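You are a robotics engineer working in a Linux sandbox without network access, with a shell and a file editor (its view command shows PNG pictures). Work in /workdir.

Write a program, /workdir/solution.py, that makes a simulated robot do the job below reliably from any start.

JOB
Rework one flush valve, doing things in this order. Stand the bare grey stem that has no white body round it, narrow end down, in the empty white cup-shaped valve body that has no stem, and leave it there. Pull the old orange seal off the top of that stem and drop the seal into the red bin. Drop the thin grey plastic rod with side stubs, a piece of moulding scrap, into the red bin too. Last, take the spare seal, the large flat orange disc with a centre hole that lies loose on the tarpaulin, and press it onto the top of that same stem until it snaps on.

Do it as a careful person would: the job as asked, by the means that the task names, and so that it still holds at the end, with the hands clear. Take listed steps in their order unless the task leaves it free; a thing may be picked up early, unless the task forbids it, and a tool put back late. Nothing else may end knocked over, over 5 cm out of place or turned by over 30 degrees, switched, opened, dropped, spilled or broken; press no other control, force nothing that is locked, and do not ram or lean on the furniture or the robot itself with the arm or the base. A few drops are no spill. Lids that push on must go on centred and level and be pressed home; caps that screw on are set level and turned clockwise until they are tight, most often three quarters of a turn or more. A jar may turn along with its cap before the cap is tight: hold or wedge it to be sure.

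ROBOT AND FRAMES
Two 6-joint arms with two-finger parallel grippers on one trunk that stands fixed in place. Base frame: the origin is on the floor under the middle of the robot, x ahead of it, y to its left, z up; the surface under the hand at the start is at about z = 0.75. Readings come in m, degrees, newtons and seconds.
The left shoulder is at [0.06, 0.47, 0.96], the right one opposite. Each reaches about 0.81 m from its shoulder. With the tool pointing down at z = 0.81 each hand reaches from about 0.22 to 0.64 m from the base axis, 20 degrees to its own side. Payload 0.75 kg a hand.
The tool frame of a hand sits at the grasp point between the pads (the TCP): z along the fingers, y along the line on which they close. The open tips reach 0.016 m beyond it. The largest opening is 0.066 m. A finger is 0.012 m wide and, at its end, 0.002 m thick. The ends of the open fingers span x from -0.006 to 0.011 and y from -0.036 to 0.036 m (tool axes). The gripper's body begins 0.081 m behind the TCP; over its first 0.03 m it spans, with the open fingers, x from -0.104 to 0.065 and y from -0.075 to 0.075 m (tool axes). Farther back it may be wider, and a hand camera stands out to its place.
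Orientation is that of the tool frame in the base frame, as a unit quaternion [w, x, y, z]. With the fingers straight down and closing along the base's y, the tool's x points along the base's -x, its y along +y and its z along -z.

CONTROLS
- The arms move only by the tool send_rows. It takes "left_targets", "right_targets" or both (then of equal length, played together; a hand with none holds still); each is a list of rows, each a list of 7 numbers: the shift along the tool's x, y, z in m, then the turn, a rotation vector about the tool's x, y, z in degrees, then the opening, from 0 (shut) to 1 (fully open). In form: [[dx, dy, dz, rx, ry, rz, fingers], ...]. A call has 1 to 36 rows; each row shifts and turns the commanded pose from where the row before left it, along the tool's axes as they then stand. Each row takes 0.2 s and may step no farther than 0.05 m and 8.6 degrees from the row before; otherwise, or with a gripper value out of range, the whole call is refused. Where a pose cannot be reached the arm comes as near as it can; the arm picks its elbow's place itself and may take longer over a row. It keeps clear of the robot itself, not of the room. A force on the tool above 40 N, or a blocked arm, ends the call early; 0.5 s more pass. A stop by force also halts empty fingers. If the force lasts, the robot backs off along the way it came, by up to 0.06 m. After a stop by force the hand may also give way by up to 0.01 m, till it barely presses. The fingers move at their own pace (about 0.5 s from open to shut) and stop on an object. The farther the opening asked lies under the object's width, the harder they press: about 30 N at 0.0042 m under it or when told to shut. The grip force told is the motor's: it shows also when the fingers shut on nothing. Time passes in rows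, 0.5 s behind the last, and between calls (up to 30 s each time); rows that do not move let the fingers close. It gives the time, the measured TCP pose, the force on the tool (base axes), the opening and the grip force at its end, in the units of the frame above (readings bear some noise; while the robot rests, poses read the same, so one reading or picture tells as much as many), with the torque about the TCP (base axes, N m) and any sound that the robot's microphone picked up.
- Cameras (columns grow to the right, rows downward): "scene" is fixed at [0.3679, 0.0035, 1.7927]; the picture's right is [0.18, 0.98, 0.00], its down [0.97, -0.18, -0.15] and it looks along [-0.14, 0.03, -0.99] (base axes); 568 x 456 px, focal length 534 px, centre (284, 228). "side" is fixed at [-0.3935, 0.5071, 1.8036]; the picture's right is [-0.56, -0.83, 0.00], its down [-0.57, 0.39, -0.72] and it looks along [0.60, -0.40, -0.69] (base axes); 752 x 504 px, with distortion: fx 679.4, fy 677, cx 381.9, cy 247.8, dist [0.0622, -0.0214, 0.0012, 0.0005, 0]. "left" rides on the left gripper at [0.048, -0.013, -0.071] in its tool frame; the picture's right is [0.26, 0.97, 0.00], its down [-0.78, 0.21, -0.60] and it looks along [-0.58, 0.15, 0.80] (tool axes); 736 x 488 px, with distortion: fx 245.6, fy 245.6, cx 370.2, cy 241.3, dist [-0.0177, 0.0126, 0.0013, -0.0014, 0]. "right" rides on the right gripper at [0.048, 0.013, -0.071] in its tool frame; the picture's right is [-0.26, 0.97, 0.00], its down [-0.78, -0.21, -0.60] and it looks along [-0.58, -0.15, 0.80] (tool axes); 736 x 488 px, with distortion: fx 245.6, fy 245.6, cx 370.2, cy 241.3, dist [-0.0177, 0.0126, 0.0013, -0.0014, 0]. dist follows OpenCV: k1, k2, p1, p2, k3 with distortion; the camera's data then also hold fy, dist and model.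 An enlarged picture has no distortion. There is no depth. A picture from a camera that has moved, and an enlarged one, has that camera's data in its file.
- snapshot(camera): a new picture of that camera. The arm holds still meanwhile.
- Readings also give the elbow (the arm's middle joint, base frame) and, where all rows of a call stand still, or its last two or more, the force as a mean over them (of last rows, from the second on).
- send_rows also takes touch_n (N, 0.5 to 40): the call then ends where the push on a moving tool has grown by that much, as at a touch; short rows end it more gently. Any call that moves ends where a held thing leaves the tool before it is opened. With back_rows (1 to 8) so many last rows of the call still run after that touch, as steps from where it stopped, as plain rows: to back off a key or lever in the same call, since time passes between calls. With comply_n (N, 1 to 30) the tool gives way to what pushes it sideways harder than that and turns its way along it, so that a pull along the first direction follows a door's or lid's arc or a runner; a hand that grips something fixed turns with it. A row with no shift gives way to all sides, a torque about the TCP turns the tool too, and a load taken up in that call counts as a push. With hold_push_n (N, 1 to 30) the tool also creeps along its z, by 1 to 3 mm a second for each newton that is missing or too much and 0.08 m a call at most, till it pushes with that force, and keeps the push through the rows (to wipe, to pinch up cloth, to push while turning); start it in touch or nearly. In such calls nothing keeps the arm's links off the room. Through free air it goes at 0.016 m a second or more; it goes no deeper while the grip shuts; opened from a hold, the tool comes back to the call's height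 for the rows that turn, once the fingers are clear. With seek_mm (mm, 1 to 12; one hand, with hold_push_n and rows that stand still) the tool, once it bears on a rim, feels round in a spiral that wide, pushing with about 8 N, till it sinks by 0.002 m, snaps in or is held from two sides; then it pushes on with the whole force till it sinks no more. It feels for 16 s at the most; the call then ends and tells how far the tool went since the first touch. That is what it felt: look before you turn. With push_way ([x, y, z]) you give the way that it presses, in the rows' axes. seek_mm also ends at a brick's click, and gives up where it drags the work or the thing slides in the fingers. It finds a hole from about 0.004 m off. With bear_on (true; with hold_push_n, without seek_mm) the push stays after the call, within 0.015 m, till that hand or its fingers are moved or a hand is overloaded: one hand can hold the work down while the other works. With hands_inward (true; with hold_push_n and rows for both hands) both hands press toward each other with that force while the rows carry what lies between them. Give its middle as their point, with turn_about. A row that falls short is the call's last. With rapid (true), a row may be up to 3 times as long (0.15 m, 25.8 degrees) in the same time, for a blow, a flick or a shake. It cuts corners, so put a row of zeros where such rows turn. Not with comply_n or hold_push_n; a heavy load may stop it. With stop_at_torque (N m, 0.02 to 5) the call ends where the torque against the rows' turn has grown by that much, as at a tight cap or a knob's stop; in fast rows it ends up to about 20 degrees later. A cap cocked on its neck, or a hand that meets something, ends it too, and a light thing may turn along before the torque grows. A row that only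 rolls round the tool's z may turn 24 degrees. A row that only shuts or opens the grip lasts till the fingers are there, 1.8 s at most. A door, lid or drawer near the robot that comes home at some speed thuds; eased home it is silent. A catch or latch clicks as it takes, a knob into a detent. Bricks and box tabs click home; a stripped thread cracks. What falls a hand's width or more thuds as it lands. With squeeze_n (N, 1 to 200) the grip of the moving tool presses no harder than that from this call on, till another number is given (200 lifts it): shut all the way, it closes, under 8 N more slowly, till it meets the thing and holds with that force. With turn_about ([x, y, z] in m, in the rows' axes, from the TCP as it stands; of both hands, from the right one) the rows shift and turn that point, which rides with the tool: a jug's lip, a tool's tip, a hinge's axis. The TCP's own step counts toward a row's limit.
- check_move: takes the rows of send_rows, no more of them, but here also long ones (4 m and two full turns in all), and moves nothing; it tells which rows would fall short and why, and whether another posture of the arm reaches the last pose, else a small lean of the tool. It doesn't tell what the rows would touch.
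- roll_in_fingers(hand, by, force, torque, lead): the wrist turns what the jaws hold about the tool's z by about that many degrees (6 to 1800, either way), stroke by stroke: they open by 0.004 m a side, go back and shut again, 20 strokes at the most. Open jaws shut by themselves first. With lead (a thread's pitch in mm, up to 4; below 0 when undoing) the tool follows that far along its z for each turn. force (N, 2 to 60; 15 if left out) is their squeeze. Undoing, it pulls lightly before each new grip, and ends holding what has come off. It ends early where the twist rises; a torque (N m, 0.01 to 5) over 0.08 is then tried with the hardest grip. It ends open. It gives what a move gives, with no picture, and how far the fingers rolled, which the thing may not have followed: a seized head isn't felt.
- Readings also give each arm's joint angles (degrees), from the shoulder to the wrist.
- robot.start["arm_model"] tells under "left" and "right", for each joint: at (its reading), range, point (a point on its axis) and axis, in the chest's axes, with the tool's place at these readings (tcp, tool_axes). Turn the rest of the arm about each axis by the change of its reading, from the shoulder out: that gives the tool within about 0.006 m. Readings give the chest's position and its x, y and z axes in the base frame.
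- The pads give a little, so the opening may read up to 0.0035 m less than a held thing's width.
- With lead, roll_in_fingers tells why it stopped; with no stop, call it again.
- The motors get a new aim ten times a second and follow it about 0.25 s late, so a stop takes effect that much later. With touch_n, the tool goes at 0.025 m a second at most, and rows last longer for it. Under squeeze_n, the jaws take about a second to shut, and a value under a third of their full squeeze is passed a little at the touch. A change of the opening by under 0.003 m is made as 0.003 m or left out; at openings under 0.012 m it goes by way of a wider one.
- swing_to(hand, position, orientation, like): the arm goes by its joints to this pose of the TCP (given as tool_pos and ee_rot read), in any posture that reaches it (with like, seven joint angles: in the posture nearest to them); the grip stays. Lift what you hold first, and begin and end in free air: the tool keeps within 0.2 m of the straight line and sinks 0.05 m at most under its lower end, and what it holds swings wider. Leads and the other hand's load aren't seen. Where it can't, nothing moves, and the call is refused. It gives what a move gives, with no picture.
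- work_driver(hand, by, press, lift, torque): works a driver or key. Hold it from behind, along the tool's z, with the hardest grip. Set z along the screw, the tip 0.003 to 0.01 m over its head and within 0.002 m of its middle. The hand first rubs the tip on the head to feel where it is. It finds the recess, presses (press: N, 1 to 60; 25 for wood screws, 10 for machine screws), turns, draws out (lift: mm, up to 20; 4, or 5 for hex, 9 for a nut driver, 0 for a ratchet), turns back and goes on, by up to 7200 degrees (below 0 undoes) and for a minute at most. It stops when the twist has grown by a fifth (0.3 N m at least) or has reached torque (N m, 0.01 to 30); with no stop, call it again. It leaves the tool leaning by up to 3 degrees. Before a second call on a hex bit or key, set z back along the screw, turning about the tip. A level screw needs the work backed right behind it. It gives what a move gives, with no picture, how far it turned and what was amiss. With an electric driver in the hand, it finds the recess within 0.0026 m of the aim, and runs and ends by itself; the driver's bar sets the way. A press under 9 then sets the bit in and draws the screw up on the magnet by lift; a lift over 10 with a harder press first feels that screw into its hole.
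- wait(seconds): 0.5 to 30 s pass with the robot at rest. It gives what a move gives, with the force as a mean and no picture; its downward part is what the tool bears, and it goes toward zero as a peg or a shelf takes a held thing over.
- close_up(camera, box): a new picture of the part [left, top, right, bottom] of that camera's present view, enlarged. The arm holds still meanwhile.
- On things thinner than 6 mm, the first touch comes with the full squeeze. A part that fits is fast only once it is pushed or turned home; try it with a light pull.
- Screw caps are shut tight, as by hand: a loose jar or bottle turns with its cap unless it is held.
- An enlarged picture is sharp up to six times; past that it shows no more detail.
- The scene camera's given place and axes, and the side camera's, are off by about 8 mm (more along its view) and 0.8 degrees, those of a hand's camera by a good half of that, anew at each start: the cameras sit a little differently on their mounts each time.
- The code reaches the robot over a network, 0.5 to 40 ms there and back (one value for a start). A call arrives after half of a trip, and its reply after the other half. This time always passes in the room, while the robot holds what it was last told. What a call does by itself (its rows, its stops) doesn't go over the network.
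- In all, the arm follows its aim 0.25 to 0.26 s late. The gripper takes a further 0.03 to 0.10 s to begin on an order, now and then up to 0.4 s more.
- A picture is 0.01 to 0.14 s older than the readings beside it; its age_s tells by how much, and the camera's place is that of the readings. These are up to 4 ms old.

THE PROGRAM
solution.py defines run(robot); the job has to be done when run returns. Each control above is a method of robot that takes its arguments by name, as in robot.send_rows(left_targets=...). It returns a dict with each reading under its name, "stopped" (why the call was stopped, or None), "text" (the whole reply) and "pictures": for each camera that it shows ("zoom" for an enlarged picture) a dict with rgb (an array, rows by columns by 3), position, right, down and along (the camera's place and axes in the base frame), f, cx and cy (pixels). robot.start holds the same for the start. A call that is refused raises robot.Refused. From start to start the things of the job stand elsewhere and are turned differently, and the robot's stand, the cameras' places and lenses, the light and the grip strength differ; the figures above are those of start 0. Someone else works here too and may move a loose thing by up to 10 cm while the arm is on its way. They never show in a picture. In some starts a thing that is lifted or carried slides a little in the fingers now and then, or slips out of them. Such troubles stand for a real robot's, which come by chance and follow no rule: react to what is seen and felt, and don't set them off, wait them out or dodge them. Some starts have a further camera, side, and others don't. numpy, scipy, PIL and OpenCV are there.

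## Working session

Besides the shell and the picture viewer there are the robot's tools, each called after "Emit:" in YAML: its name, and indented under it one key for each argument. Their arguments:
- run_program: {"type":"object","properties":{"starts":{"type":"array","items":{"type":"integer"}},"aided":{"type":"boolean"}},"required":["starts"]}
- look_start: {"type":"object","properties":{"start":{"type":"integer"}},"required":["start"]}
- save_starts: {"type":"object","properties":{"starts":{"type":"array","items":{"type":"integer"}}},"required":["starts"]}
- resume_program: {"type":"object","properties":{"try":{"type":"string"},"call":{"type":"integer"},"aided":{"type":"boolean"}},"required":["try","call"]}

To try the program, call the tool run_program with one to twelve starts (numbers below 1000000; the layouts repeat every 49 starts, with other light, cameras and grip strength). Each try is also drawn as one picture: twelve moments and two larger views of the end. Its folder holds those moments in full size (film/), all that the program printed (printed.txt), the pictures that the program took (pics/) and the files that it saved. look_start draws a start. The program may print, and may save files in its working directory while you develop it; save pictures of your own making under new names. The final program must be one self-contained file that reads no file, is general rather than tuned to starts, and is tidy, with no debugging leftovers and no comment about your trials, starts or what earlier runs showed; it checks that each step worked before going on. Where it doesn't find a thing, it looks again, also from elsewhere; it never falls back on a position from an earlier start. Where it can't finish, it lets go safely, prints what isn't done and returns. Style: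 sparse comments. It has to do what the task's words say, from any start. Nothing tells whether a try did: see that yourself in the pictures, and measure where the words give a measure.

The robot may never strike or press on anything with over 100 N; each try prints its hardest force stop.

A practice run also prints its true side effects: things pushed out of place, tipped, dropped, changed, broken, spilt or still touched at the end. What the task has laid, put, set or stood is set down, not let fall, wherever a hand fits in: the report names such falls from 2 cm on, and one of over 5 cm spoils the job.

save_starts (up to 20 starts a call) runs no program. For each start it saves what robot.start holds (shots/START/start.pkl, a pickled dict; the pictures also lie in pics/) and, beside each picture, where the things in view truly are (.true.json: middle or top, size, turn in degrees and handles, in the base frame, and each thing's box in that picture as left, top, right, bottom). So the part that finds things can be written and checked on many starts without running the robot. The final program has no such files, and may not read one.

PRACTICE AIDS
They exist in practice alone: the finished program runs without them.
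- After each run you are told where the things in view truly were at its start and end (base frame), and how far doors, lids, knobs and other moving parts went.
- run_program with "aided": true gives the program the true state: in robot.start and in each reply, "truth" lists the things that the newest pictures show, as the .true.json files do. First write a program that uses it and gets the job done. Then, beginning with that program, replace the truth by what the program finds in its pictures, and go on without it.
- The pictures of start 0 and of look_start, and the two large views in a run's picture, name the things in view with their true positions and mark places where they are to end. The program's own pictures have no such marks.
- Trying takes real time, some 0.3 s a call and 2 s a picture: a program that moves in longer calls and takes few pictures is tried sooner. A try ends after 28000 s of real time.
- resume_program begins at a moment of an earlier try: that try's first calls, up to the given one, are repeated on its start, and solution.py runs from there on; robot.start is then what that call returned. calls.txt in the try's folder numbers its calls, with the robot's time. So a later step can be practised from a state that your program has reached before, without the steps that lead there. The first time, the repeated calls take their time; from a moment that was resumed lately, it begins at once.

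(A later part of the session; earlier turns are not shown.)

```bash
cd /workdir && cat src/d_plan.py src/z_debug.py mk.sh tr.sh; cat tools/env2.py; ls runs | tail -20; ls tools
```

```text
# ---------------------------------------------------------------- keeping clear

CLEAR_HEIGHT = 1.06
STAND_FRONT, STAND_TOP = 0.18, 0.825


def box_points(x, y, z):
    ranges = [np.linspace(low, high, int((high - low) / 0.025) + 2) for low, high in (x, y, z)]
    return np.array(list(product(*ranges)))


HAND_BODY = np.concatenate([
    box_points((-0.033, 0.033), (-0.076, 0.076), (-0.112, -0.068)),
    box_points((0.030, 0.065), (-0.028, 0.005), (-0.088, -0.060)),
    box_points((-0.112, -0.040), (-0.024, 0.024), (-0.148, -0.090)),
    box_points((-0.032, 0.032), (-0.032, 0.032), (-0.225, -0.112))])


def finger_points(gap):
    return np.array([(0.003 + x * width, side * (gap / 2 + thickness), z)
                     for x, side in product((-1, 1), repeat=2)
                     for z, width, thickness in ((TIP, 0.006, 0.002), (-0.006, 0.012, 0.011),
                                                 (-0.03, 0.02, 0.022), (-0.058, 0.029, 0.028))])


def beyond(*overhangs):
    """Signed distance from a solid, given how far points lie outside each pair of its faces."""
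    overhangs = np.array(overhangs)
    return np.linalg.norm(np.maximum(overhangs, 0), axis=0) + np.minimum(overhangs.max(0), 0)


def off_segment(points, a, b):
    points, a, b = points * FLAT, a * FLAT, b * FLAT
    share = np.clip((points - a) @ (b - a) / max((b - a) @ (b - a), 1e-9), 0, 1)
    return np.linalg.norm(points - a - share[..., None] * (b - a), axis=-1)


class Room:
    """What an arm has to keep clear of: the robot's stand, the bin and the valve."""

    def __init__(self, reject_bin, valve, shift=np.zeros(3)):
        self.bin, self.bin_axes = reject_bin.centre + shift * FLAT, turn(reject_bin.yaw * UP)
        self.valve = valve + shift * FLAT

    def off_bin(self, points):
        local = (points - self.bin) @ self.bin_axes
        return beyond(*(abs(local[..., k]) - BIN_SIZE[k] / 2 for k in (0, 1)), local[..., 2] - BIN_SIZE[2])

    def distance(self, points):
        out, height = np.linalg.norm((points - self.valve) * FLAT, axis=-1), points[..., 2] - TABLE
        return np.min([self.off_bin(points), beyond(points[..., 0] - STAND_FRONT, points[..., 2] - STAND_TOP),
                       beyond(out - 0.039, height - CUP.height), beyond(out - 0.03, height - 0.24)], axis=0)

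    def clearance(self, hand, place, axes, gap):
        """The hand's and forearm's least distance from things; -1 where the arm can't take the pose."""
        arm = posture(hand.shoulder, place, axes)
        if arm.stretch > STRETCH + 0.01 or not 20 < arm.bend < 118 or arm.twist > 70 or arm.roll > 145:
            return -1
        forearm = np.linspace(arm.wrist, arm.elbow, 12)
        body = np.r_[HAND_BODY, finger_points(gap)] @ axes.T + place
        return min(self.distance(body).min(), self.distance(forearm).min() - 0.033)

    def way_in(self, hand, place, axes, gap):
        """The best point at a clear height from which a straight move leads to the pose."""
        def worth(entry):
            least = min(self.clearance(hand, p, axes, gap) for p in np.linspace(place, entry, 7))
            return min(least, 0.035) - 0.05 * norm((entry - place) * FLAT), least, entry

        above = place * FLAT + (CLEAR_HEIGHT - 0.02) * UP
        entries = [above] + [above + far * bearing(k * np.pi / 6)
                             for far in (0.05, 0.1, 0.16) for k in range(12)]
        return max(map(worth, entries), key=lambda option: option[0])[1:]

    def choose(self, hand, grasps):
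        """The grasp that best joins ease (a low cost) with clearance, and its way in."""
        def worth(grasp):
            return 40 * min(grasp.clearance, 0.03) - grasp.cost - 3 * (grasp.clearance < 0.008)

        for grasp in grasps:
            grasp.clearance = self.clearance(hand, grasp.place, grasp.axes, grasp.gap)
        best = None
        for grasp in sorted(grasps, key=worth, reverse=True)[:25]:
            if best is not None and worth(grasp) <= worth(best):
                break
            least, grasp.entry = self.way_in(hand, grasp.place + 0.03 * UP, grasp.axes, grasp.gap)
            grasp.clearance = min(grasp.clearance, least)
            best = grasp if best is None else max(best, grasp, key=worth)
        best.worth = worth(best)
        return best


def table_grasp(point, axes, gap, cost):
    """The pose in which the fingertips' lowest corners touch the table either side of a point."""
    slope = -axes[2, 0]
    corner = np.array([PAD[0] + 0.003 * np.clip(10 * slope, -1, 1), 0, TIP])
    return SimpleNamespace(offset=0.002 * abs(slope) * UP - axes @ corner, axes=axes, gap=gap, cost=cost,
                           place=point * FLAT + (TABLE + 0.002 * abs(slope)) * UP - axes @ corner)


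def disc_grasps(hand, centre):
    return [table_grasp(centre, tool(hand.heading(centre) + np.radians(swivel), pitch), FULL_GAP,
                        (pitch / 22) ** 2 + abs(swivel) / 300)
            for swivel in range(-135, 136, 15) for pitch in range(-25, 26, 5)]


def rod_grasps(rod, room):
    """Grasps across the rod; one set askew swings it square as the fingers shut."""
    grasps = []
    for along, flip, skew, pitch in product((0, -0.02, 0.02, -0.034, 0.034), (0, np.pi),
                                            (0, -20, 20, -35, 35, -50, 50, -62, 62), range(-45, 46, 9)):
        spin = np.radians(skew)
        point = rod.centre + along * rod.axis
        ends = point + np.outer([-0.05 - along, 0.05 - along], turn(spin * UP) @ rod.axis)
        if skew and room.distance(ends).min() < 0.008:
            continue
        heading = np.arctan2(rod.axis[1], rod.axis[0]) + flip + spin
        gap = min(FULL_GAP, (0.026 + 0.008 * abs(np.sin(spin))) / np.cos(spin))
        grasp = table_grasp(point, tool(heading, pitch), gap,
                            (pitch / 50) ** 2 + (skew / 55) ** 2 + (along / 0.055) ** 2)
        grasp.along = along * rod.axis
        grasps.append(grasp)
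    return grasps


def work_spot(room, left, right, loose):
    """The handiest place for the valve that both hands reach, past the loose things (point, radius)."""
    def cost(spot):
        reach = norm((spot - right.shoulder) * FLAT)
        total = norm(spot - room.valve) + 8 * max(0, reach - 0.725) + 8 * max(0, 0.6 - reach)
        total += 3 * max(0, norm((spot - left.shoulder) * FLAT) - 0.53) + 8 * max(0, 0.25 - spot[0])
        total += 3 * max(0, 0.14 - room.off_bin(spot * FLAT + TABLE * UP))
        brush = [0.05 + radius - off_segment(point, room.valve, spot) for point, radius in loose]
        crowd = [0.12 - norm((point - spot) * FLAT) for point, _ in loose]
        return total + (8 * max([0] + brush) + 0.7 * max([0] + crowd)) * (norm(spot - room.valve) > 0)

    return min((room.valve + far * bearing(k * np.pi / 18)
                for far in np.arange(0, 0.22, 0.01) for k in range(36)), key=cost)


# ---- development tracing
np.set_printoptions(precision=4, suppress=True, linewidth=220)
TR = {}
def _t(h): return f"{h.link.readings['time']:6.1f} {h.side[0].upper()}"
def _mm(v): return np.round(np.asarray(v) * 1e3, 1)
_call = Link.call
def call(s, control, **k):
    o = _call(s, control, **k)
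    for t in o.get("truth") or []: TR[t["name"]] = t
    for l in o["text"].split("\n"):
        if l.startswith("heard") or (o.get("stopped") and not l.startswith(("left", "right", "chest", "time"))): print(f"{s.readings['time']:6.1f}   TEXT call {s.robot.n}", l[:300])
    return o
Link.call = call
def wrap(cls, name, after):
    f = getattr(cls, name)
    def g(s, *a, **k):
        r = f(s, *a, **k); after(s, r, *a, **k); return r
    setattr(cls, name, g)
def truth(robot):
    o = robot.snapshot(camera=CAMS[-1])
    for t in o.get("truth") or []: TR[t["name"]] = t
    if o.get("truth"): print("         truth", *[f"{k}{TR[n]['centre']}/{TR[n]['tilt']}" for k, n in (("stem", "pull-out valve stem"), ("cup", "take-apart flush valve"), ("old", "orange seal"), ("spare", "spare seal"), ("rod", "plastic sprue")) if n in TR])
def pname(p): return [k for k in ("SEAL", "SEAL_FROM_BELOW", "SPARE", "FLANGE", "CUP") if globals()[k] is p][0]
wrap(Hand, "locate", lambda s, r, part, guess, *a, **k: print(_t(s), "locate", pname(part), *((r.centre, "d", _mm(r.centre - guess), "n", np.degrees(r.axis[:2]).round(1), f"fit {r.fit:.2f}") if r else ("NONE", guess))))
wrap(Hand, "track", lambda s, r, place, *a, **k: print(_t(s), "track", place, "err", _mm(s.place - place), "off", _mm(s.aim - s.place), "F", s.force))
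wrap(Hand, "fingers", lambda s, r, g: print(_t(s), "fingers", g, s.gap, s.place, "F", s.force))
LOUD = [0]
wrap(Hand, "nudge", lambda s, r, d, *a: LOUD[0] and print(_t(s), "   nudge", _mm(d), "at", _mm(s.place), "F", s.force))
def loud(cls, name):
    f = getattr(cls, name)
    def g(*a, **k):
        LOUD[0] += 1
        try: return f(*a, **k)
        finally: LOUD[0] -= 1
    setattr(cls, name, g)
loud(Hand, "push")
_fp = find_peg
def find_peg(seal, z):
    r = _fp(seal, z)
    print("          peg", None if r is None else _mm(r.centre - seal.centre))
    return r
wrap(Hand, "bear_down", lambda s, r, c, *a, **k: print(_t(s), "bear", "at", _mm(s.place - c), "free", r, "F", s.force, "off", _mm(s.aim - s.place)))
wrap(Hand, "ease", lambda s, r, *a: print(_t(s), "ease", s.place, "F", s.force))
wrap(Hand, "calibrate", lambda s, r: print(_t(s), "mount", s.mount.place, round(s.mount.fit, 2)))
wrap(Hand, "swing", lambda s, r, *a: print(_t(s), "swing", s.place, s.link.readings[s.side + "_joint angles"]))
wrap(Job, "glance", lambda s, r, *a, **k: print(_t(s.left), "glance", *[f"{n}{t and t.centre}" for n, t in zip(a, r)]))
wrap(Job, "let_go_top", lambda s, r, *a: print(_t(s.left), "let go"))
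wrap(Job, "recover", lambda s, r: print(_t(s.left), "recovered at call", s.link.robot.n, "load", s.load))
wrap(Job, "locate_sprue", lambda s, r, rod, *a: print(_t(s.left), "sprue", r.centre, "d", _mm(r.centre - rod.centre), f"len {r.length:.4f} ang {degrees_between(r.axis, rod.axis):.1f}"))
wrap(Room, "choose", lambda s, r, h, *a: print(_t(h), "grasp", f"clear {r.clearance:.3f} cost {r.cost:.2f} gap {r.gap:.3f} z", r.axes[:, 2], "y", r.axes[:, 1], "entry", _mm(r.entry - r.place)))
if DEBUG_TRUTH:
    for _n in ("insert", "slide_valve", "hold_float", "withdraw_right", "seated", "leave", "recover"):
        wrap(Job, _n, lambda s, r, *a, **k: truth(s.link.robot))
import pickle, base64, zlib, copy
CAMS = []
class Counted:
    def __init__(s, robot, n=0): s._r, s.n, s.start, s.Refused = robot, n, robot.start, robot.Refused
    def __getattr__(s, k):
        f = getattr(s._r, k)
        def g(**a):
            s.n += 1
            return f(**a)
        return g
def _state(job):
    def hand(h):
        d = {k: v for k, v in vars(h).items() if k != "link"}
        d["picture"] = dict(d["picture"], rgb=np.zeros(d["picture"]["rgb"].shape, "u1"))
        return d
    d = {k: hand(v) if isinstance(v, Hand) else v for k, v in vars(job).items() if k != "link"}
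    d["readings"] = {k: v for k, v in job.link.readings.items() if k != "pictures"}
    return d
STEPS = ["prepare", "stand_stem", "pull_seal", "bin_seal", "slide_home", "bin_sprue", "fit_spare"]
def _save(job, name, file):
    open(f"state_{file}.txt", "w").write(f"RESUME = ({name!r}, {job.link.robot.n}, {base64.b64encode(zlib.compress(pickle.dumps(_state(job))))!r})\n")
DONE = []
def checkpoint(name):
    def after(job, r, *a, **k):
        CAMS[:] = job.cameras; DONE[:] = [name]
        print(f"== {name} done at call {job.link.robot.n}, {job.link.readings['time']:.0f} s")
        _save(job, name, name)
    wrap(Job, name, after)
for _n in STEPS: checkpoint(_n)
wrap(Job, "recover", lambda job, r: _save(job, DONE[0], f"call{job.link.robot.n}"))
if "RESUME" in globals():
    DONE[:] = [RESUME[0]]
    def _init(job, robot):
        d = pickle.loads(zlib.decompress(base64.b64decode(RESUME[2])))
        job.link = Link(robot); job.link.readings = d.pop("readings")
        for k in ("left", "right"):
            h = Hand.__new__(Hand); vars(h).update(d[k], link=job.link); d[k] = h
        vars(job).update(d); CAMS[:] = job.cameras
    Job.__init__ = _init
    for _n in STEPS[:STEPS.index(RESUME[0]) + 1]: setattr(Job, _n, lambda s: None)
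_run = run
def run(robot):
    import sys, traceback, builtins
    class Tee:
        def __init__(s): s.f = open("trace.txt", "w"); s.last = []
        def write(s, t): s.f.write(t); s.f.flush(); s.last.append(t)
        def flush(s): pass
    out, sys.stdout = sys.stdout, Tee()
    try: _run(Counted(robot, RESUME[1] if 'RESUME' in globals() else 0))
    except Exception: print(traceback.format_exc())
    finally:
        t, sys.stdout = sys.stdout, out
        L = "".join(t.last).strip().split("\n")
        print("\n".join([l for l in L if l.startswith(("Trouble", "Not", "Done"))] + L[-1:])[-900:])
#!/bin/bash
# ./mk.sh [final|truth|trace] [extra.py]
cd /workdir
cat src/[a-y]_*.py > solution.py
if [ "$1" != final ]; then
  [ "$1" = truth ] && echo "DEBUG_TRUTH = True" >> solution.py || echo "DEBUG_TRUTH = False" >> solution.py
  [ -n "$2" ] && cat $2 >> solution.py
  cat src/z_debug.py >> solution.py
fi
python3 -m py_compile solution.py
#!/bin/bash
# ./tr.sh run-glob [from-regex]
for d in /workdir/runs/$1*; do echo "#### $d"; cut -c1-200 $d/trace.txt | awk -v p="${2:-.}" '$0~p{f=1} f' | grep -v '^    [a-z~^]\|^  *[~^]\|^Traceback\|in g$\|in run$'; done
import os,json,pickle,glob,sys
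sys.path.insert(0,'/workdir')
for _f in sorted(glob.glob('/workdir/src/[a-y]_*.py')): exec(open(_f).read())
np.set_printoptions(precision=4,suppress=True,linewidth=200)
from tools.spr import things
def loadpic(path):
    d=json.load(open(path.replace('.png','.json'))); d['rgb']=cv2.imread(path)[:,:,::-1].copy()
    for k in ('position','right','down','along'): d[k]=np.array(d[k])
    return d
def draw(v,*uvs):
    im=v.rgb[:,:,::-1].copy()
    for uv in uvs:
        for u in np.reshape(uv,(-1,2)): cv2.circle(im,(int(round(u[0]*8)),int(round(u[1]*8))),8,(0,255,0),-1,cv2.LINE_AA,3)
    return im
def sheet(ims,out='v/g.png',nc=5,w=380,h=330):
    T=[]
    for im in ims:
        s=min(w/im.shape[1],h/im.shape[0]); im=cv2.resize(im,None,fx=s,fy=s,interpolation=cv2.INTER_AREA); c=np.zeros((h+1,w+1,3),'u1'); c[:im.shape[0],:im.shape[1]]=im; T.append(c)
    while len(T)%nc: T.append(T[0]*0)
    cv2.imwrite(out,np.vstack([np.hstack(T[i:i+nc]) for i in range(0,len(T),nc)]))
def start(s): return pickle.load(open(f'/workdir/shots/{s}/start.pkl','rb'))
022_start0
023_start0
024_start0
025_start0
026_start0
027_start0
028_start1
028_start2
028_start3
028_start4
028_start6
028_start8
029_start4
030_start1000
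030_start981
030_start983
030_start984
030_start988
030_start996
031_start983
a4.py
callpic.py
env.py
env2.py
fing_fit.py
grid.py
layouts.py
mont.py
names.py
spr.py
t_fl.py
t_peg.py
t_plan.py
t_round.py
t_spr.py
```

```bash
cd /workdir && ls runs/030_start983 | head -30; grep -n "left the tool" -B12 -A3 runs/030_start983/trace.txt | cut -c1-190 | head -40; grep -n "left the tool" -B12 -A3 runs/030_start1000/trace.txt | cut -c1-190 | head -40
```

```text
calls.txt
film
film.png
pics
printed.txt
solution.py
state_bin_seal.txt
state_bin_sprue.txt
state_call1058.txt
state_call1079.txt
state_call1099.txt
state_call386.txt
state_call764.txt
state_prepare.txt
state_pull_seal.txt
state_slide_home.txt
state_stand_stem.txt
trace.txt
143- 299.9 L track [0.5033 0.1967 0.8272] err [-0.5 -0.4 -0.5] off [ 3.5 -2.1 -2.6] F [-19.1  11.4   1.5]
144- 299.9 L locate SPARE [0.5005 0.1987 0.7526] d [-0.3  0.3 -0.6] n [-0.4 -0.1] fit 1.00
145- 302.5 L track [0.503  0.1971 0.7966] err [-0.2 -0.6 -0.7] off [-2.1  2.1 -7.4] F [ 4.1 -3.2  5.4]
146- 302.5 L locate SPARE [0.5003 0.1992 0.7524] d [-0.2  0.5 -0.1] n [-0.1  0.3] fit 1.00
147- 304.0 L track [0.5028 0.1976 0.7824] err [-0.4 -0.6  0.3] off [-1.3  2.7 -8.2] F [ 6.1 -2.5  6. ]
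148- 308.6 L bear at [0.9 0.  0.5] free 6.0 F [-15.4   8.2  13.2] off [ 1.1  0.4 -9.4]
149- 311.5 L ease [0.5028 0.198  0.767 ] F [-4.   2.  -0.7]
150- 313.0 L fingers 0 0.0561 [0.5029 0.198  0.767 ] F [-0.7 -0.3  0.3]
151- 313.0 L ease [0.5029 0.198  0.767 ] F [-0.7 -0.3  0.3]
152- 316.4 L track [0.5029 0.198  0.797 ] err [ 3.5 -2.3  3.6] off [ 3.8 -1.9 17.2] F [ 22.2 -13.6  -5.2]
153- 324.7 L track [0.4981 0.2456 1.04  ] err [ 1.3 -1.4  1.9] off [-0.5  1.7 16.2] F [ -5.4   2.5 -10.6]
154- 327.5   TEXT call 385 heard: thud, thud
155: 327.5   TEXT call 385 stopped in row 8 (left hand): the held thing left the tool; the commanded pose is now the measured one
156:Trouble: the left arm stopped: stopped in row 8 (left hand): the held thing left the tool; the commanded pose is now the measured one.
157- 327.5 L ease [0.3111 0.4326 1.1439] F [-0.3  1.  -0.2]
158- 329.3 L fingers 1 0.0657 [0.3107 0.4324 1.144 ] F [-2.2 -0.7 -1.9]
159- 329.3 L recovered at call 386 load None
133- 308.9 L glance bare stem[0.4082 0.1786 0.962 ]
134- 308.9 L locate SEAL [0.3069 0.4308 1.126 ] d [ 0.6 -0.1  0.1] n [ 9.1 -0.6] fit 0.93
135- 312.1 L locate FLANGE [0.3983 0.1706 0.9648] d [-3.6 -0.1  1.3] n [-0.1  0. ] fit 0.81
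136- 312.1 L locate SEAL [0.4456 0.2253 1.0604] d [ 1.7 -1.6  0.1] n [ 0.3 -0.1] fit 0.94
137- 315.1 L track [0.4551 0.2005 1.0312] err [0.3 1.2 0.5] off [-0.1 -1.5 -7.2] F [ 2.2 -0.7  6.2]
138- 315.1 L locate FLANGE NONE [0.3983 0.1706 0.9648]
139-Trouble: the stem has moved.
140- 316.1 L ease [0.4552 0.201  1.0312] F [-5.6  4.7 -0.1]
141- 317.1 L recovered at call 341 load spare
142- 319.2 L glance bare stem[0.4082 0.1787 0.962 ]
143- 319.2 L locate SEAL [0.3084 0.4312 1.1248] d [-0.  -0.  -0.1] n [ 9.1 -0.5] fit 0.88
144- 321.7   TEXT call 345 heard: thud
145: 321.7   TEXT call 345 stopped in row 4 (left hand): the held thing left the tool; the commanded pose is now the measured one
146:Trouble: the left arm stopped: stopped in row 4 (left hand): the held thing left the tool; the commanded pose is now the measured one.
147- 321.7 L ease [0.3551 0.3545 1.1188] F [ 0.4 -1.3  1.9]
148- 323.4 L fingers 1 0.0657 [0.3551 0.3546 1.1189] F [-1.9 -0.3 -2.3]
149- 323.4 L recovered at call 346 load None
```

```bash
cd /workdir && cat runs/030_start983/printed.txt | tail -20 | cut -c1-400; sed -n 1,5p runs/030_start983/calls.txt | cut -c1-250; cat tools/callpic.py tools/grid.py
```

```text
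Trouble: the left arm stopped: stopped in row 8 (left hand): the held thing left the tool; the commanded pose is now the measured one.
Trouble: the spare seal does not snap on.
Trouble: the spare seal does not snap on.
Trouble: the peg is not seen under the seal.
Trouble: the peg is not seen under the seal.
Not done: pressing the spare seal on.
Not done: pressing the spare seal on.
1 1.6 s send_rows
2 1.6 s close_up
3 3.7 s send_rows
4 3.8 s close_up
5 6.5 s send_rows
import sys,glob,os
def pics(run):
    """(time, path) for every picture call of a run"""
    fs=sorted(f for f in glob.glob(f'/workdir/runs/{run}/pics/*.png') if not os.path.basename(f).startswith('000'))
    fs.sort(key=lambda f:int(os.path.basename(f).split('_')[0]))
    ts=[float(l.split()[1]) for l in open(f'/workdir/runs/{run}/calls.txt') if l.split()[-1] in('close_up','snapshot')]
    return list(zip(ts[-len(fs):],fs))
def at(run,t): return [f for tt,f in pics(run) if abs(tt-t)<.06]
if __name__=='__main__':
    out=[]
    for a in sys.argv[1:]:
        if '_' in a: run=a
        else: out+=at(run,float(a))
    print(*out)
import sys,cv2,numpy as np
out=sys.argv[1]; nc=int(sys.argv[2]); w=int(sys.argv[3]); fs=sys.argv[4:]
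ims=[]
for f in fs:
    im=cv2.imread(f); h=int(w*0.67); s=min(w/im.shape[1],h/im.shape[0])
    im=cv2.resize(im,None,fx=s,fy=s,interpolation=cv2.INTER_AREA if s<1 else cv2.INTER_CUBIC)
    c=np.zeros((h+1,w+1,3),np.uint8); c[:im.shape[0],:im.shape[1]]=im
    cv2.putText(c,'/'.join(f.split('/')[-3::2])[:-4] if f.count('/')>1 else f,(5,15),0,0.5,(0,255,255),1); ims.append(c)
while len(ims)%nc: ims.append(np.zeros_like(ims[0]))
cv2.imwrite(out,np.vstack([np.hstack(ims[i:i+nc]) for i in range(0,len(ims),nc)]))
```

```bash
cd /workdir && awk '/recovered at call 386/{f=1} f' runs/030_start983/trace.txt | grep -v nudge | sed -n '18,60p' | cut -c1-150; echo; awk '/bin_sprue done/{f=1} f' runs/030_start981/trace.txt | grep -v nudge | sed -n '20,75p' | grep -v "track\|ease" | cut -c1-130
```

```text
 366.4 L glance bare stem[0.3418 0.2213 0.962 ]
 366.4 L locate SEAL [0.3062 0.432  1.1283] d [-0.5 -0.2 -0.2] n [-6.4  1. ] fit 0.96
 369.0 L locate FLANGE [0.3422 0.2203 0.9651] d [-6.5  1.   0.9] n [ 0.2 -1.1] fit 0.95
 369.0 L locate SEAL [0.392  0.2757 1.059 ] d [ 0.1 -0.  -0.1] n [-0.3  1.1] fit 0.97
 371.9 L track [0.4006 0.249  1.0293] err [ 1.4 -0.   0.1] off [-1.3 -1.1 -5.8] F [ 2.8 -2.1  7.4]
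 371.9 L locate FLANGE [0.3431 0.2224 0.9647] d [ 0.9  2.1 -0.4] n [-0.6  0.2] fit 0.83
 375.8 L track [0.3735 0.196  1.0209] err [-1.1  0.1 -2.7] off [ 0.3 -2.6  0.1] F [-13.5  13.   -7.3]
 375.8 L locate FLANGE [0.3455 0.2216 0.9634] d [ 2.4 -0.9 -1.3] n [0. 0.] fit 0.65
 379.2 L track [0.3457 0.2213 1.0116] err [-0.6  0.6  0.5] off [-2.7  1.8  8.9] F [ 14.2 -12.3   4.9]
 379.2 L locate SEAL [0.3449 0.2221 0.9979] d [-0. -0.  0.] n [-0.2 -0. ] fit 0.95
          peg [-0.3 -1.3 -9.7]
 385.9 L track [0.3449 0.2206 1.0086] err [-0.6 -0.5 -0.2] off [-2.   0.4 -2.7] F [ 1.2 -3.5  5.6]
 385.9 L locate SEAL [0.3441 0.2202 0.9942] d [ 0.  0. -0.] n [-0.3  0.4] fit 0.94
          peg [ 0.5  0.8 -6. ]
 388.2 L bear at [ 0.3 -0.7 -1.1] free 5.6 F [ 4.6 -6.3 14.9] off [-1.3  1.6 -4.8]
 388.2 L locate SEAL [0.345  0.2203 0.9903] d [ 0. -0. -0.] n [-0.1  0.1] fit 0.94
          peg [ 0.5  0.1 -3.2]
 395.6 L ease [0.3454 0.2219 1.0043] F [-10.1   8.    3.3]
 404.3 L track [0.3449 0.2208 1.0075] err [-0.4  0.4 -1. ] off [-1.6  1.6 11.3] F [ 6.5 -6.5 -1.5]
 404.3 L locate SEAL [0.3441 0.2214 0.9923] d [ 0. -0.  0.] n [0.3 0.1] fit 0.95
          peg [ 1.5 -1.  -5.3]
 410.9 L bear at [-0.6  0.3  0.1] free 4 F [ 1.9 -2.1  7.4] off [-0.8  1.2 -4.8]
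 410.9 L locate SEAL [0.3451 0.2208 0.9904] d [ 0.  0. -0.] n [-0.4  0.2] fit 0.95
          peg [ 0.4 -0.1 -3.2]
 419.8 L ease [0.3444 0.2205 1.0001] F [-11.    8.6   2.5]
 425.6 L track [0.3459 0.2202 1.0076] err [ 0.6 -0.2 -0.4] off [-2.9  3.9  8.9] F [ 13.5 -12.6   3.1]
 425.6 L locate SEAL [0.3462 0.2203 0.9931] d [-0.  -0.   0.1] n [ 0.9 -0.9] fit 0.95
          peg [-0.1  0.2 -6. ]
 430.1 L bear at [-0.1 -0.4 -4.1] free 4 F [ 13.5 -10.6   8.6] off [-2.6  2.7  3.7]
 430.1 L locate SEAL [0.3461 0.22   0.9863] d [ 0.  0. -0.] n [-0.5  0.5] fit 0.96
          peg None
 440.4 L ease [0.3434 0.2217 1.0001] F [-10.5   8.3   1.8]
 448.5 L track [0.3461 0.2204 1.0075] err [ 0.4  0.4 -0.7] off [-0.1  1.1 11.5] F [ 4.3 -4.2 -2.3]
 448.5 L locate SEAL [0.3464 0.221  0.9929] d [-0.  -0.   0.2] n [ 2.5 -2.4] fit 0.95
          peg [-0.6  0.2 -5.7]
 458.9 L bear at [-0.3 -0.3 -4.4] free 4 F [-4.7  2.5 10.8] off [ 0.6  1.  -9.6]
 458.9 L locate SEAL [0.3456 0.2208 0.986 ] d [ 0.  0. -0.] n [-0.4  0.6] fit 0.97
          peg [ 0.4 -0.8  1.2]
 465.7 L ease [0.3464 0.2203 0.9996] F [-10.4   9.    4.6]
 472.2 L track [0.3453 0.2216 1.0073] err [-0.2 -0.3 -0.3] off [-2.   2.7  9.6] F [ 13.1 -12.2   3.9]
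 472.2 L locate SEAL [0.3456 0.2209 0.9935] d [-0.   0.   0.4] n [1. 0.] fit 0.97
          peg [ 1.   0.1 -6.3]
 482.1 L bear at [ 0.4  0.2 -4.1] free 4 F [-0.1  1.1 11.4] off [-1.8  0.5 -9.2]

 355.3 L locate FLANGE [0.3483 0.2668 0.9648] d [-3.2 -2.1  1.3] n [-0.6 -1.7] fit 0.93
 355.3 L locate SEAL [0.3859 0.3288 1.0606] d [ 0.1 -0.  -0.1] n [1.  1.8] fit 0.95
 358.3 L locate FLANGE [0.3471 0.2683 0.9642] d [-1.1  1.5 -0.6] n [-0.7  0.3] fit 0.78
 363.0 L locate FLANGE [0.3473 0.2683 0.9624] d [ 0.1  0.  -1.7] n [0. 0.] fit 0.57
 375.1 L locate SEAL [0.3474 0.2683 0.9972] d [-0.  0.  0.] n [-0.4  0.2] fit 0.94
          peg [  0.6   0.5 -10. ]
 378.8 L locate SEAL [0.3478 0.2694 0.9932] d [-0. -0. -0.] n [ 0.3 -0.1] fit 0.94
          peg [ 0.5 -0.  -6. ]
 381.3 L bear at [ 1.3 -0.8 -0.2] free 4 F [ 6.4 -4.7 10.8] off [-0.5  1.1 -2.9]
 381.3 L locate SEAL [0.3497 0.2685 0.9902] d [ 0.  0. -0.] n [-0.3  0.2] fit 0.94
          peg [-1.   0.7 -3.2]
 383.6 L locate SEAL [0.3483 0.2694 0.9936] d [-0. -0.  0.] n [ 0.2 -0.2] fit 0.93
          peg [ 0.1 -0.  -6.7]
 386.6 L bear at [ 1.2 -0.8  0. ] free 4 F [11.5 -7.  11.6] off [-1.7  1.9 -0.8]
 386.6 L locate SEAL [0.3497 0.2685 0.9902] d [ 0.  0. -0.] n [-0.4  0.1] fit 0.95
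          peg [-1.1  0.  -3.2]
 394.7 L locate SEAL [0.3482 0.2688 0.9934] d [-0. -0.  0.] n [0.1 0.1] fit 0.95
          peg [ 0.1  0.  -6.5]
 398.5 L bear at [-0.1  0.3 -3. ] free 4 F [ 5.7 -1.2  8.8] off [-0.8 -0.1 -4.2]
 398.5 L locate SEAL [0.3483 0.2691 0.9872] d [ 0.  0. -0.] n [-0.2  0.2] fit 0.95
          peg [ 1.4 -0.4 -0.2]
 406.5 L locate SEAL [0.3485 0.2691 0.9933] d [ 0. -0.  0.] n [ 0.1 -0.2] fit 0.95
          peg [ 0.1 -0.  -6.4]
 409.5 L bear at [ 0.8 -1.3 -0.2] free 4 F [10.2 -9.1 10.9] off [-1.4  2.3 -0.3]
 409.5 L locate SEAL [0.3495 0.2677 0.99  ] d [-0. -0.  0.] n [-0.3  0.3] fit 0.94
          peg [-0.8  1.  -3.1]
 417.7 L locate SEAL [0.348  0.2689 0.9941] d [-0. -0. -0.] n [ 0.4 -0. ] fit 0.95
          peg [ 0.5  0.1 -7.2]
 421.4 L bear at [-0.5 -0.8 -0.6] free 4 F [11.2 -9.  10.8] off [-0.2  2.8 -0.4]
 421.4 L locate SEAL [0.3481 0.2682 0.9896] d [-0.  0.  0.] n [-0.3  0.1] fit 0.94
          peg [-0.1  0.6 -2.7]
 431.8 L locate SEAL [0.3483 0.2687 0.993 ] d [-0.  -0.   0.1] n [ 3.9 -2.2] fit 0.94
          peg [ 0.5  0.3 -6. ]
 432.7 L bear at [ 2.4 -2.  -0.5] free 4 F [10.7 -9.5  9.1] off [-0.4  1.6  0.8]
 432.7 L locate SEAL [0.3505 0.2672 0.9899] d [-0.  0.  0.] n [ 2.6 -1.3] fit 0.94
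          peg [-1.   1.2 -2.9]
 435.7 L locate SEAL [0.3483 0.2696 0.9936] d [ 0. -0.  0.] n [ 0.2 -0.3] fit 0.93
          peg [ 0.7 -0.7 -6.7]
 438.0 L bear at [ 0.2 -0.2  0.1] free 4.3 F [12.  -8.   7.5] off [-1.   2.   3.5]
 438.0 L locate SEAL [0.3493 0.2685 0.9903] d [-0.  0. -0.] n [-0.3  0.2] fit 0.93
```

```bash
cd /workdir && grep -l "seek_mm" runs/*/solution.py | tr '\n' ' '; grep -h -i "seek\|felt round" runs/*/printed.txt runs/*/trace.txt 2>/dev/null | cut -c1-220 | head; cat tools/t_plan.py | head -40; cat tools/spr.py | head -20
```

```text
runs/026_start0/solution.py runs/027_start0/solution.py exec(open('/workdir/tools/env2.py').read())
import time
L=SimpleNamespace(shoulder=np.array([.06,.47,.96])); L.heading=lambda p: np.arctan2(p[1]-.47,p[0]-.06); R=SimpleNamespace(shoulder=np.array([.06,-.47,.96]))
for s in range(49):
    T=things(s); S=np.array(T['orange seal']['centre']); C=S+[-.08,.14,0]; P=S+[.07,.12,-.233]
    b=SimpleNamespace(centre=np.array(T['reject bin']['centre'])*FLAT+TABLE*UP,yaw=0)
    rod=SimpleNamespace(centre=np.array(T['plastic sprue']['centre']),axis=bearing(np.radians(T['plastic sprue']['yaw'])))
    t=time.time(); W=work_spot(Room(b,C),L,R,[(P,.029)]+[(rod.centre+k*rod.axis,.005) for k in np.linspace(-.05,.05,5)])
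    out=f'{s:2d} C{C[:2]} d{np.round((W-C)[:2]*1e3)} R{norm((W-R.shoulder)*FLAT):.3f} push{min(off_segment(rod.centre+k*rod.axis,C,W) for k in np.linspace(-.05,.05,11))*1e3:4.0f}'
    for V in (W,C):
        room=Room(b,V); g=room.choose(L,rod_grasps(rod,room)); h=room.choose(L,disc_grasps(L,P))
        out+=f' | rod {g.clearance*1e3:3.0f} c{g.cost:.1f} disc {h.clearance*1e3:3.0f} c{h.cost:.1f} e{norm((h.entry-h.place)*FLAT)*100:2.0f}'
    print(out,f'{time.time()-t:.1f}s')
import json,glob,numpy as np
def things(s):
    T={}
    for f in glob.glob(f'shots/{s}/pics/*.true.json'):
        for t in json.load(open(f))['things']: T.setdefault(t['name'],t)
    return T
if __name__=='__main__':
  for s in range(49):
    T=things(s)
    if 'plastic sprue' not in T: print(s,'none'); continue
    p=np.array(T['plastic sprue']['centre'][:2]); y=T['plastic sprue']['yaw']; b=np.array(T['reject bin']['centre'][:2]); c=np.array(T['take-apart flush valve']['centre'][:2]); st=np.array(T['pull-out valve stem']['centre'][:2])
    db=np.linalg.norm(np.maximum(abs(p-b)-[.1,.13],0))
    print(s,'spr',p,int(y),'bin %.0f cup %.0f stem %.0f  L %.2f R %.2f'%(db*1e3,np.linalg.norm(p-c)*1e3,np.linalg.norm(p-st)*1e3,np.linalg.norm(p-[.06,.47]),np.linalg.norm(p-[.06,-.47])),'cup',c)
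```

```bash
cd /workdir && grep -n "seek_mm" -B8 -A12 runs/027_start0/solution.py | cut -c1-170 | head -60; tail -30 runs/027_start0/trace.txt runs/026_start0/trace.txt 2>/dev/null | cut -c1-170; tail -5 runs/026_start0/printed.txt runs/027_start0/printed.txt | cut -c1-300
```

```text
1106-RESUME = ('bin_sprue', 326, b'eJzt2Ht8XGWdMPC06Y22QLm8FRDpKIgF2pCktwRf9rRUGTSUu5RbLZN00klIkzCZ9MICAlKgMILKgAVB7rAgy9aiAsp2wkUUF2vlKlKxwLq0FugF0HUReM/MmUnTC6W8n8/+9/3
1107-def run(robot):
1108-    job = Job(robot); h = job.left
1109-    h.read(robot.wait(seconds=.5)); h.aim = h.place + [-.0013, .0006, -.009]; h.aim_axes = h.read_axes; h.opening = 0
1110-    axes = h.axes; c = h.place * FLAT + [-.0015, -.0015, 1.0003]
1111-    h.track(c + .009 * UP, axes, .005, .0005 + .002 * UP)
1112-    h.bear_down(c, axes, 3); truth(robot)
1113-    h.zoom(h.place + h.axes @ [.003, 0, .014], .02)
1114:    o = robot.send_rows(left_targets=[[0, 0, 0, 0, 0, 0, 0]] * 4, hold_push_n=25, seek_mm=5, push_way=[*map(float, h.axes.T @ -UP)])
1115-    print(o["text"]); h.read(o); truth(robot)
1116-    h.zoom(h.place + h.axes @ [.003, 0, .014], .02)
1117-    h.zoom(h.place + h.axes @ [.003, 0, .014], .045)
1118-
1119-# ---- development tracing
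1120-np.set_printoptions(precision=4, suppress=True, linewidth=220)
1121-TR = {}
1122-def _t(h): return f"{h.reply['time']:6.1f} {h.side[0].upper()}"
1123-def _mm(v): return np.round(np.asarray(v) * 1e3, 1)
1124-_read = Hand.read
1125-def read(s, o):
1126-    _read(s, o)tail: option used in invalid context -- 5
```

```bash
cd /workdir && for r in 026 027; do tail -n 14 runs/${r}_start0/trace.txt | grep -v "^left\|^right\|^chest" | cut -c1-330; done
```

```text
the left tool went since the first touch: [0.0031, -0.0022, -0.0039]
heard: snap
stopped in row 4 (left hand): it sank and bears again, or is held from two sides; the commanded pose is now the measured one
 345.3 L   TEXT the left tool went since the first touch: [0.0031, -0.0022, -0.0039]
 345.3 L   TEXT heard: snap
 345.3 L   TEXT stopped in row 4 (left hand): it sank and bears again, or is held from two sides; the commanded pose is now the measured one
         truth stem[0.351, 0.268, 0.869]/2 cup[0.349, 0.27, 0.809]/0 old[0.312, -0.095, 0.756]/0 spare[0.354, 0.265, 0.985]/1 rod[0.363, -0.041, 0.757]/1
the left tool went since the first touch: [-0.0015, 0.0079, 0.0003]
         truth stem[0.349, 0.274, 0.869]/2 cup[0.349, 0.269, 0.809]/0 old[0.312, -0.095, 0.756]/0 spare[0.348, 0.272, 0.99]/3 rod[0.363, -0.041, 0.757]/1
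```

```bash
cd /workdir && python3 tools/grid.py v/g.png 2 760 start0/pics/000_scene.png start0/pics/000_side.png $(python3 tools/callpic.py 030_start1000 | head -0) $(ls runs/030_start1000/pics/*scene.png | tail -1) $(ls runs/030_start983/pics/*scene.png | tail -1)
```

```text
Exception ignored on flushing sys.stdout:
BrokenPipeError: [Errno 32] Broken pipe
```

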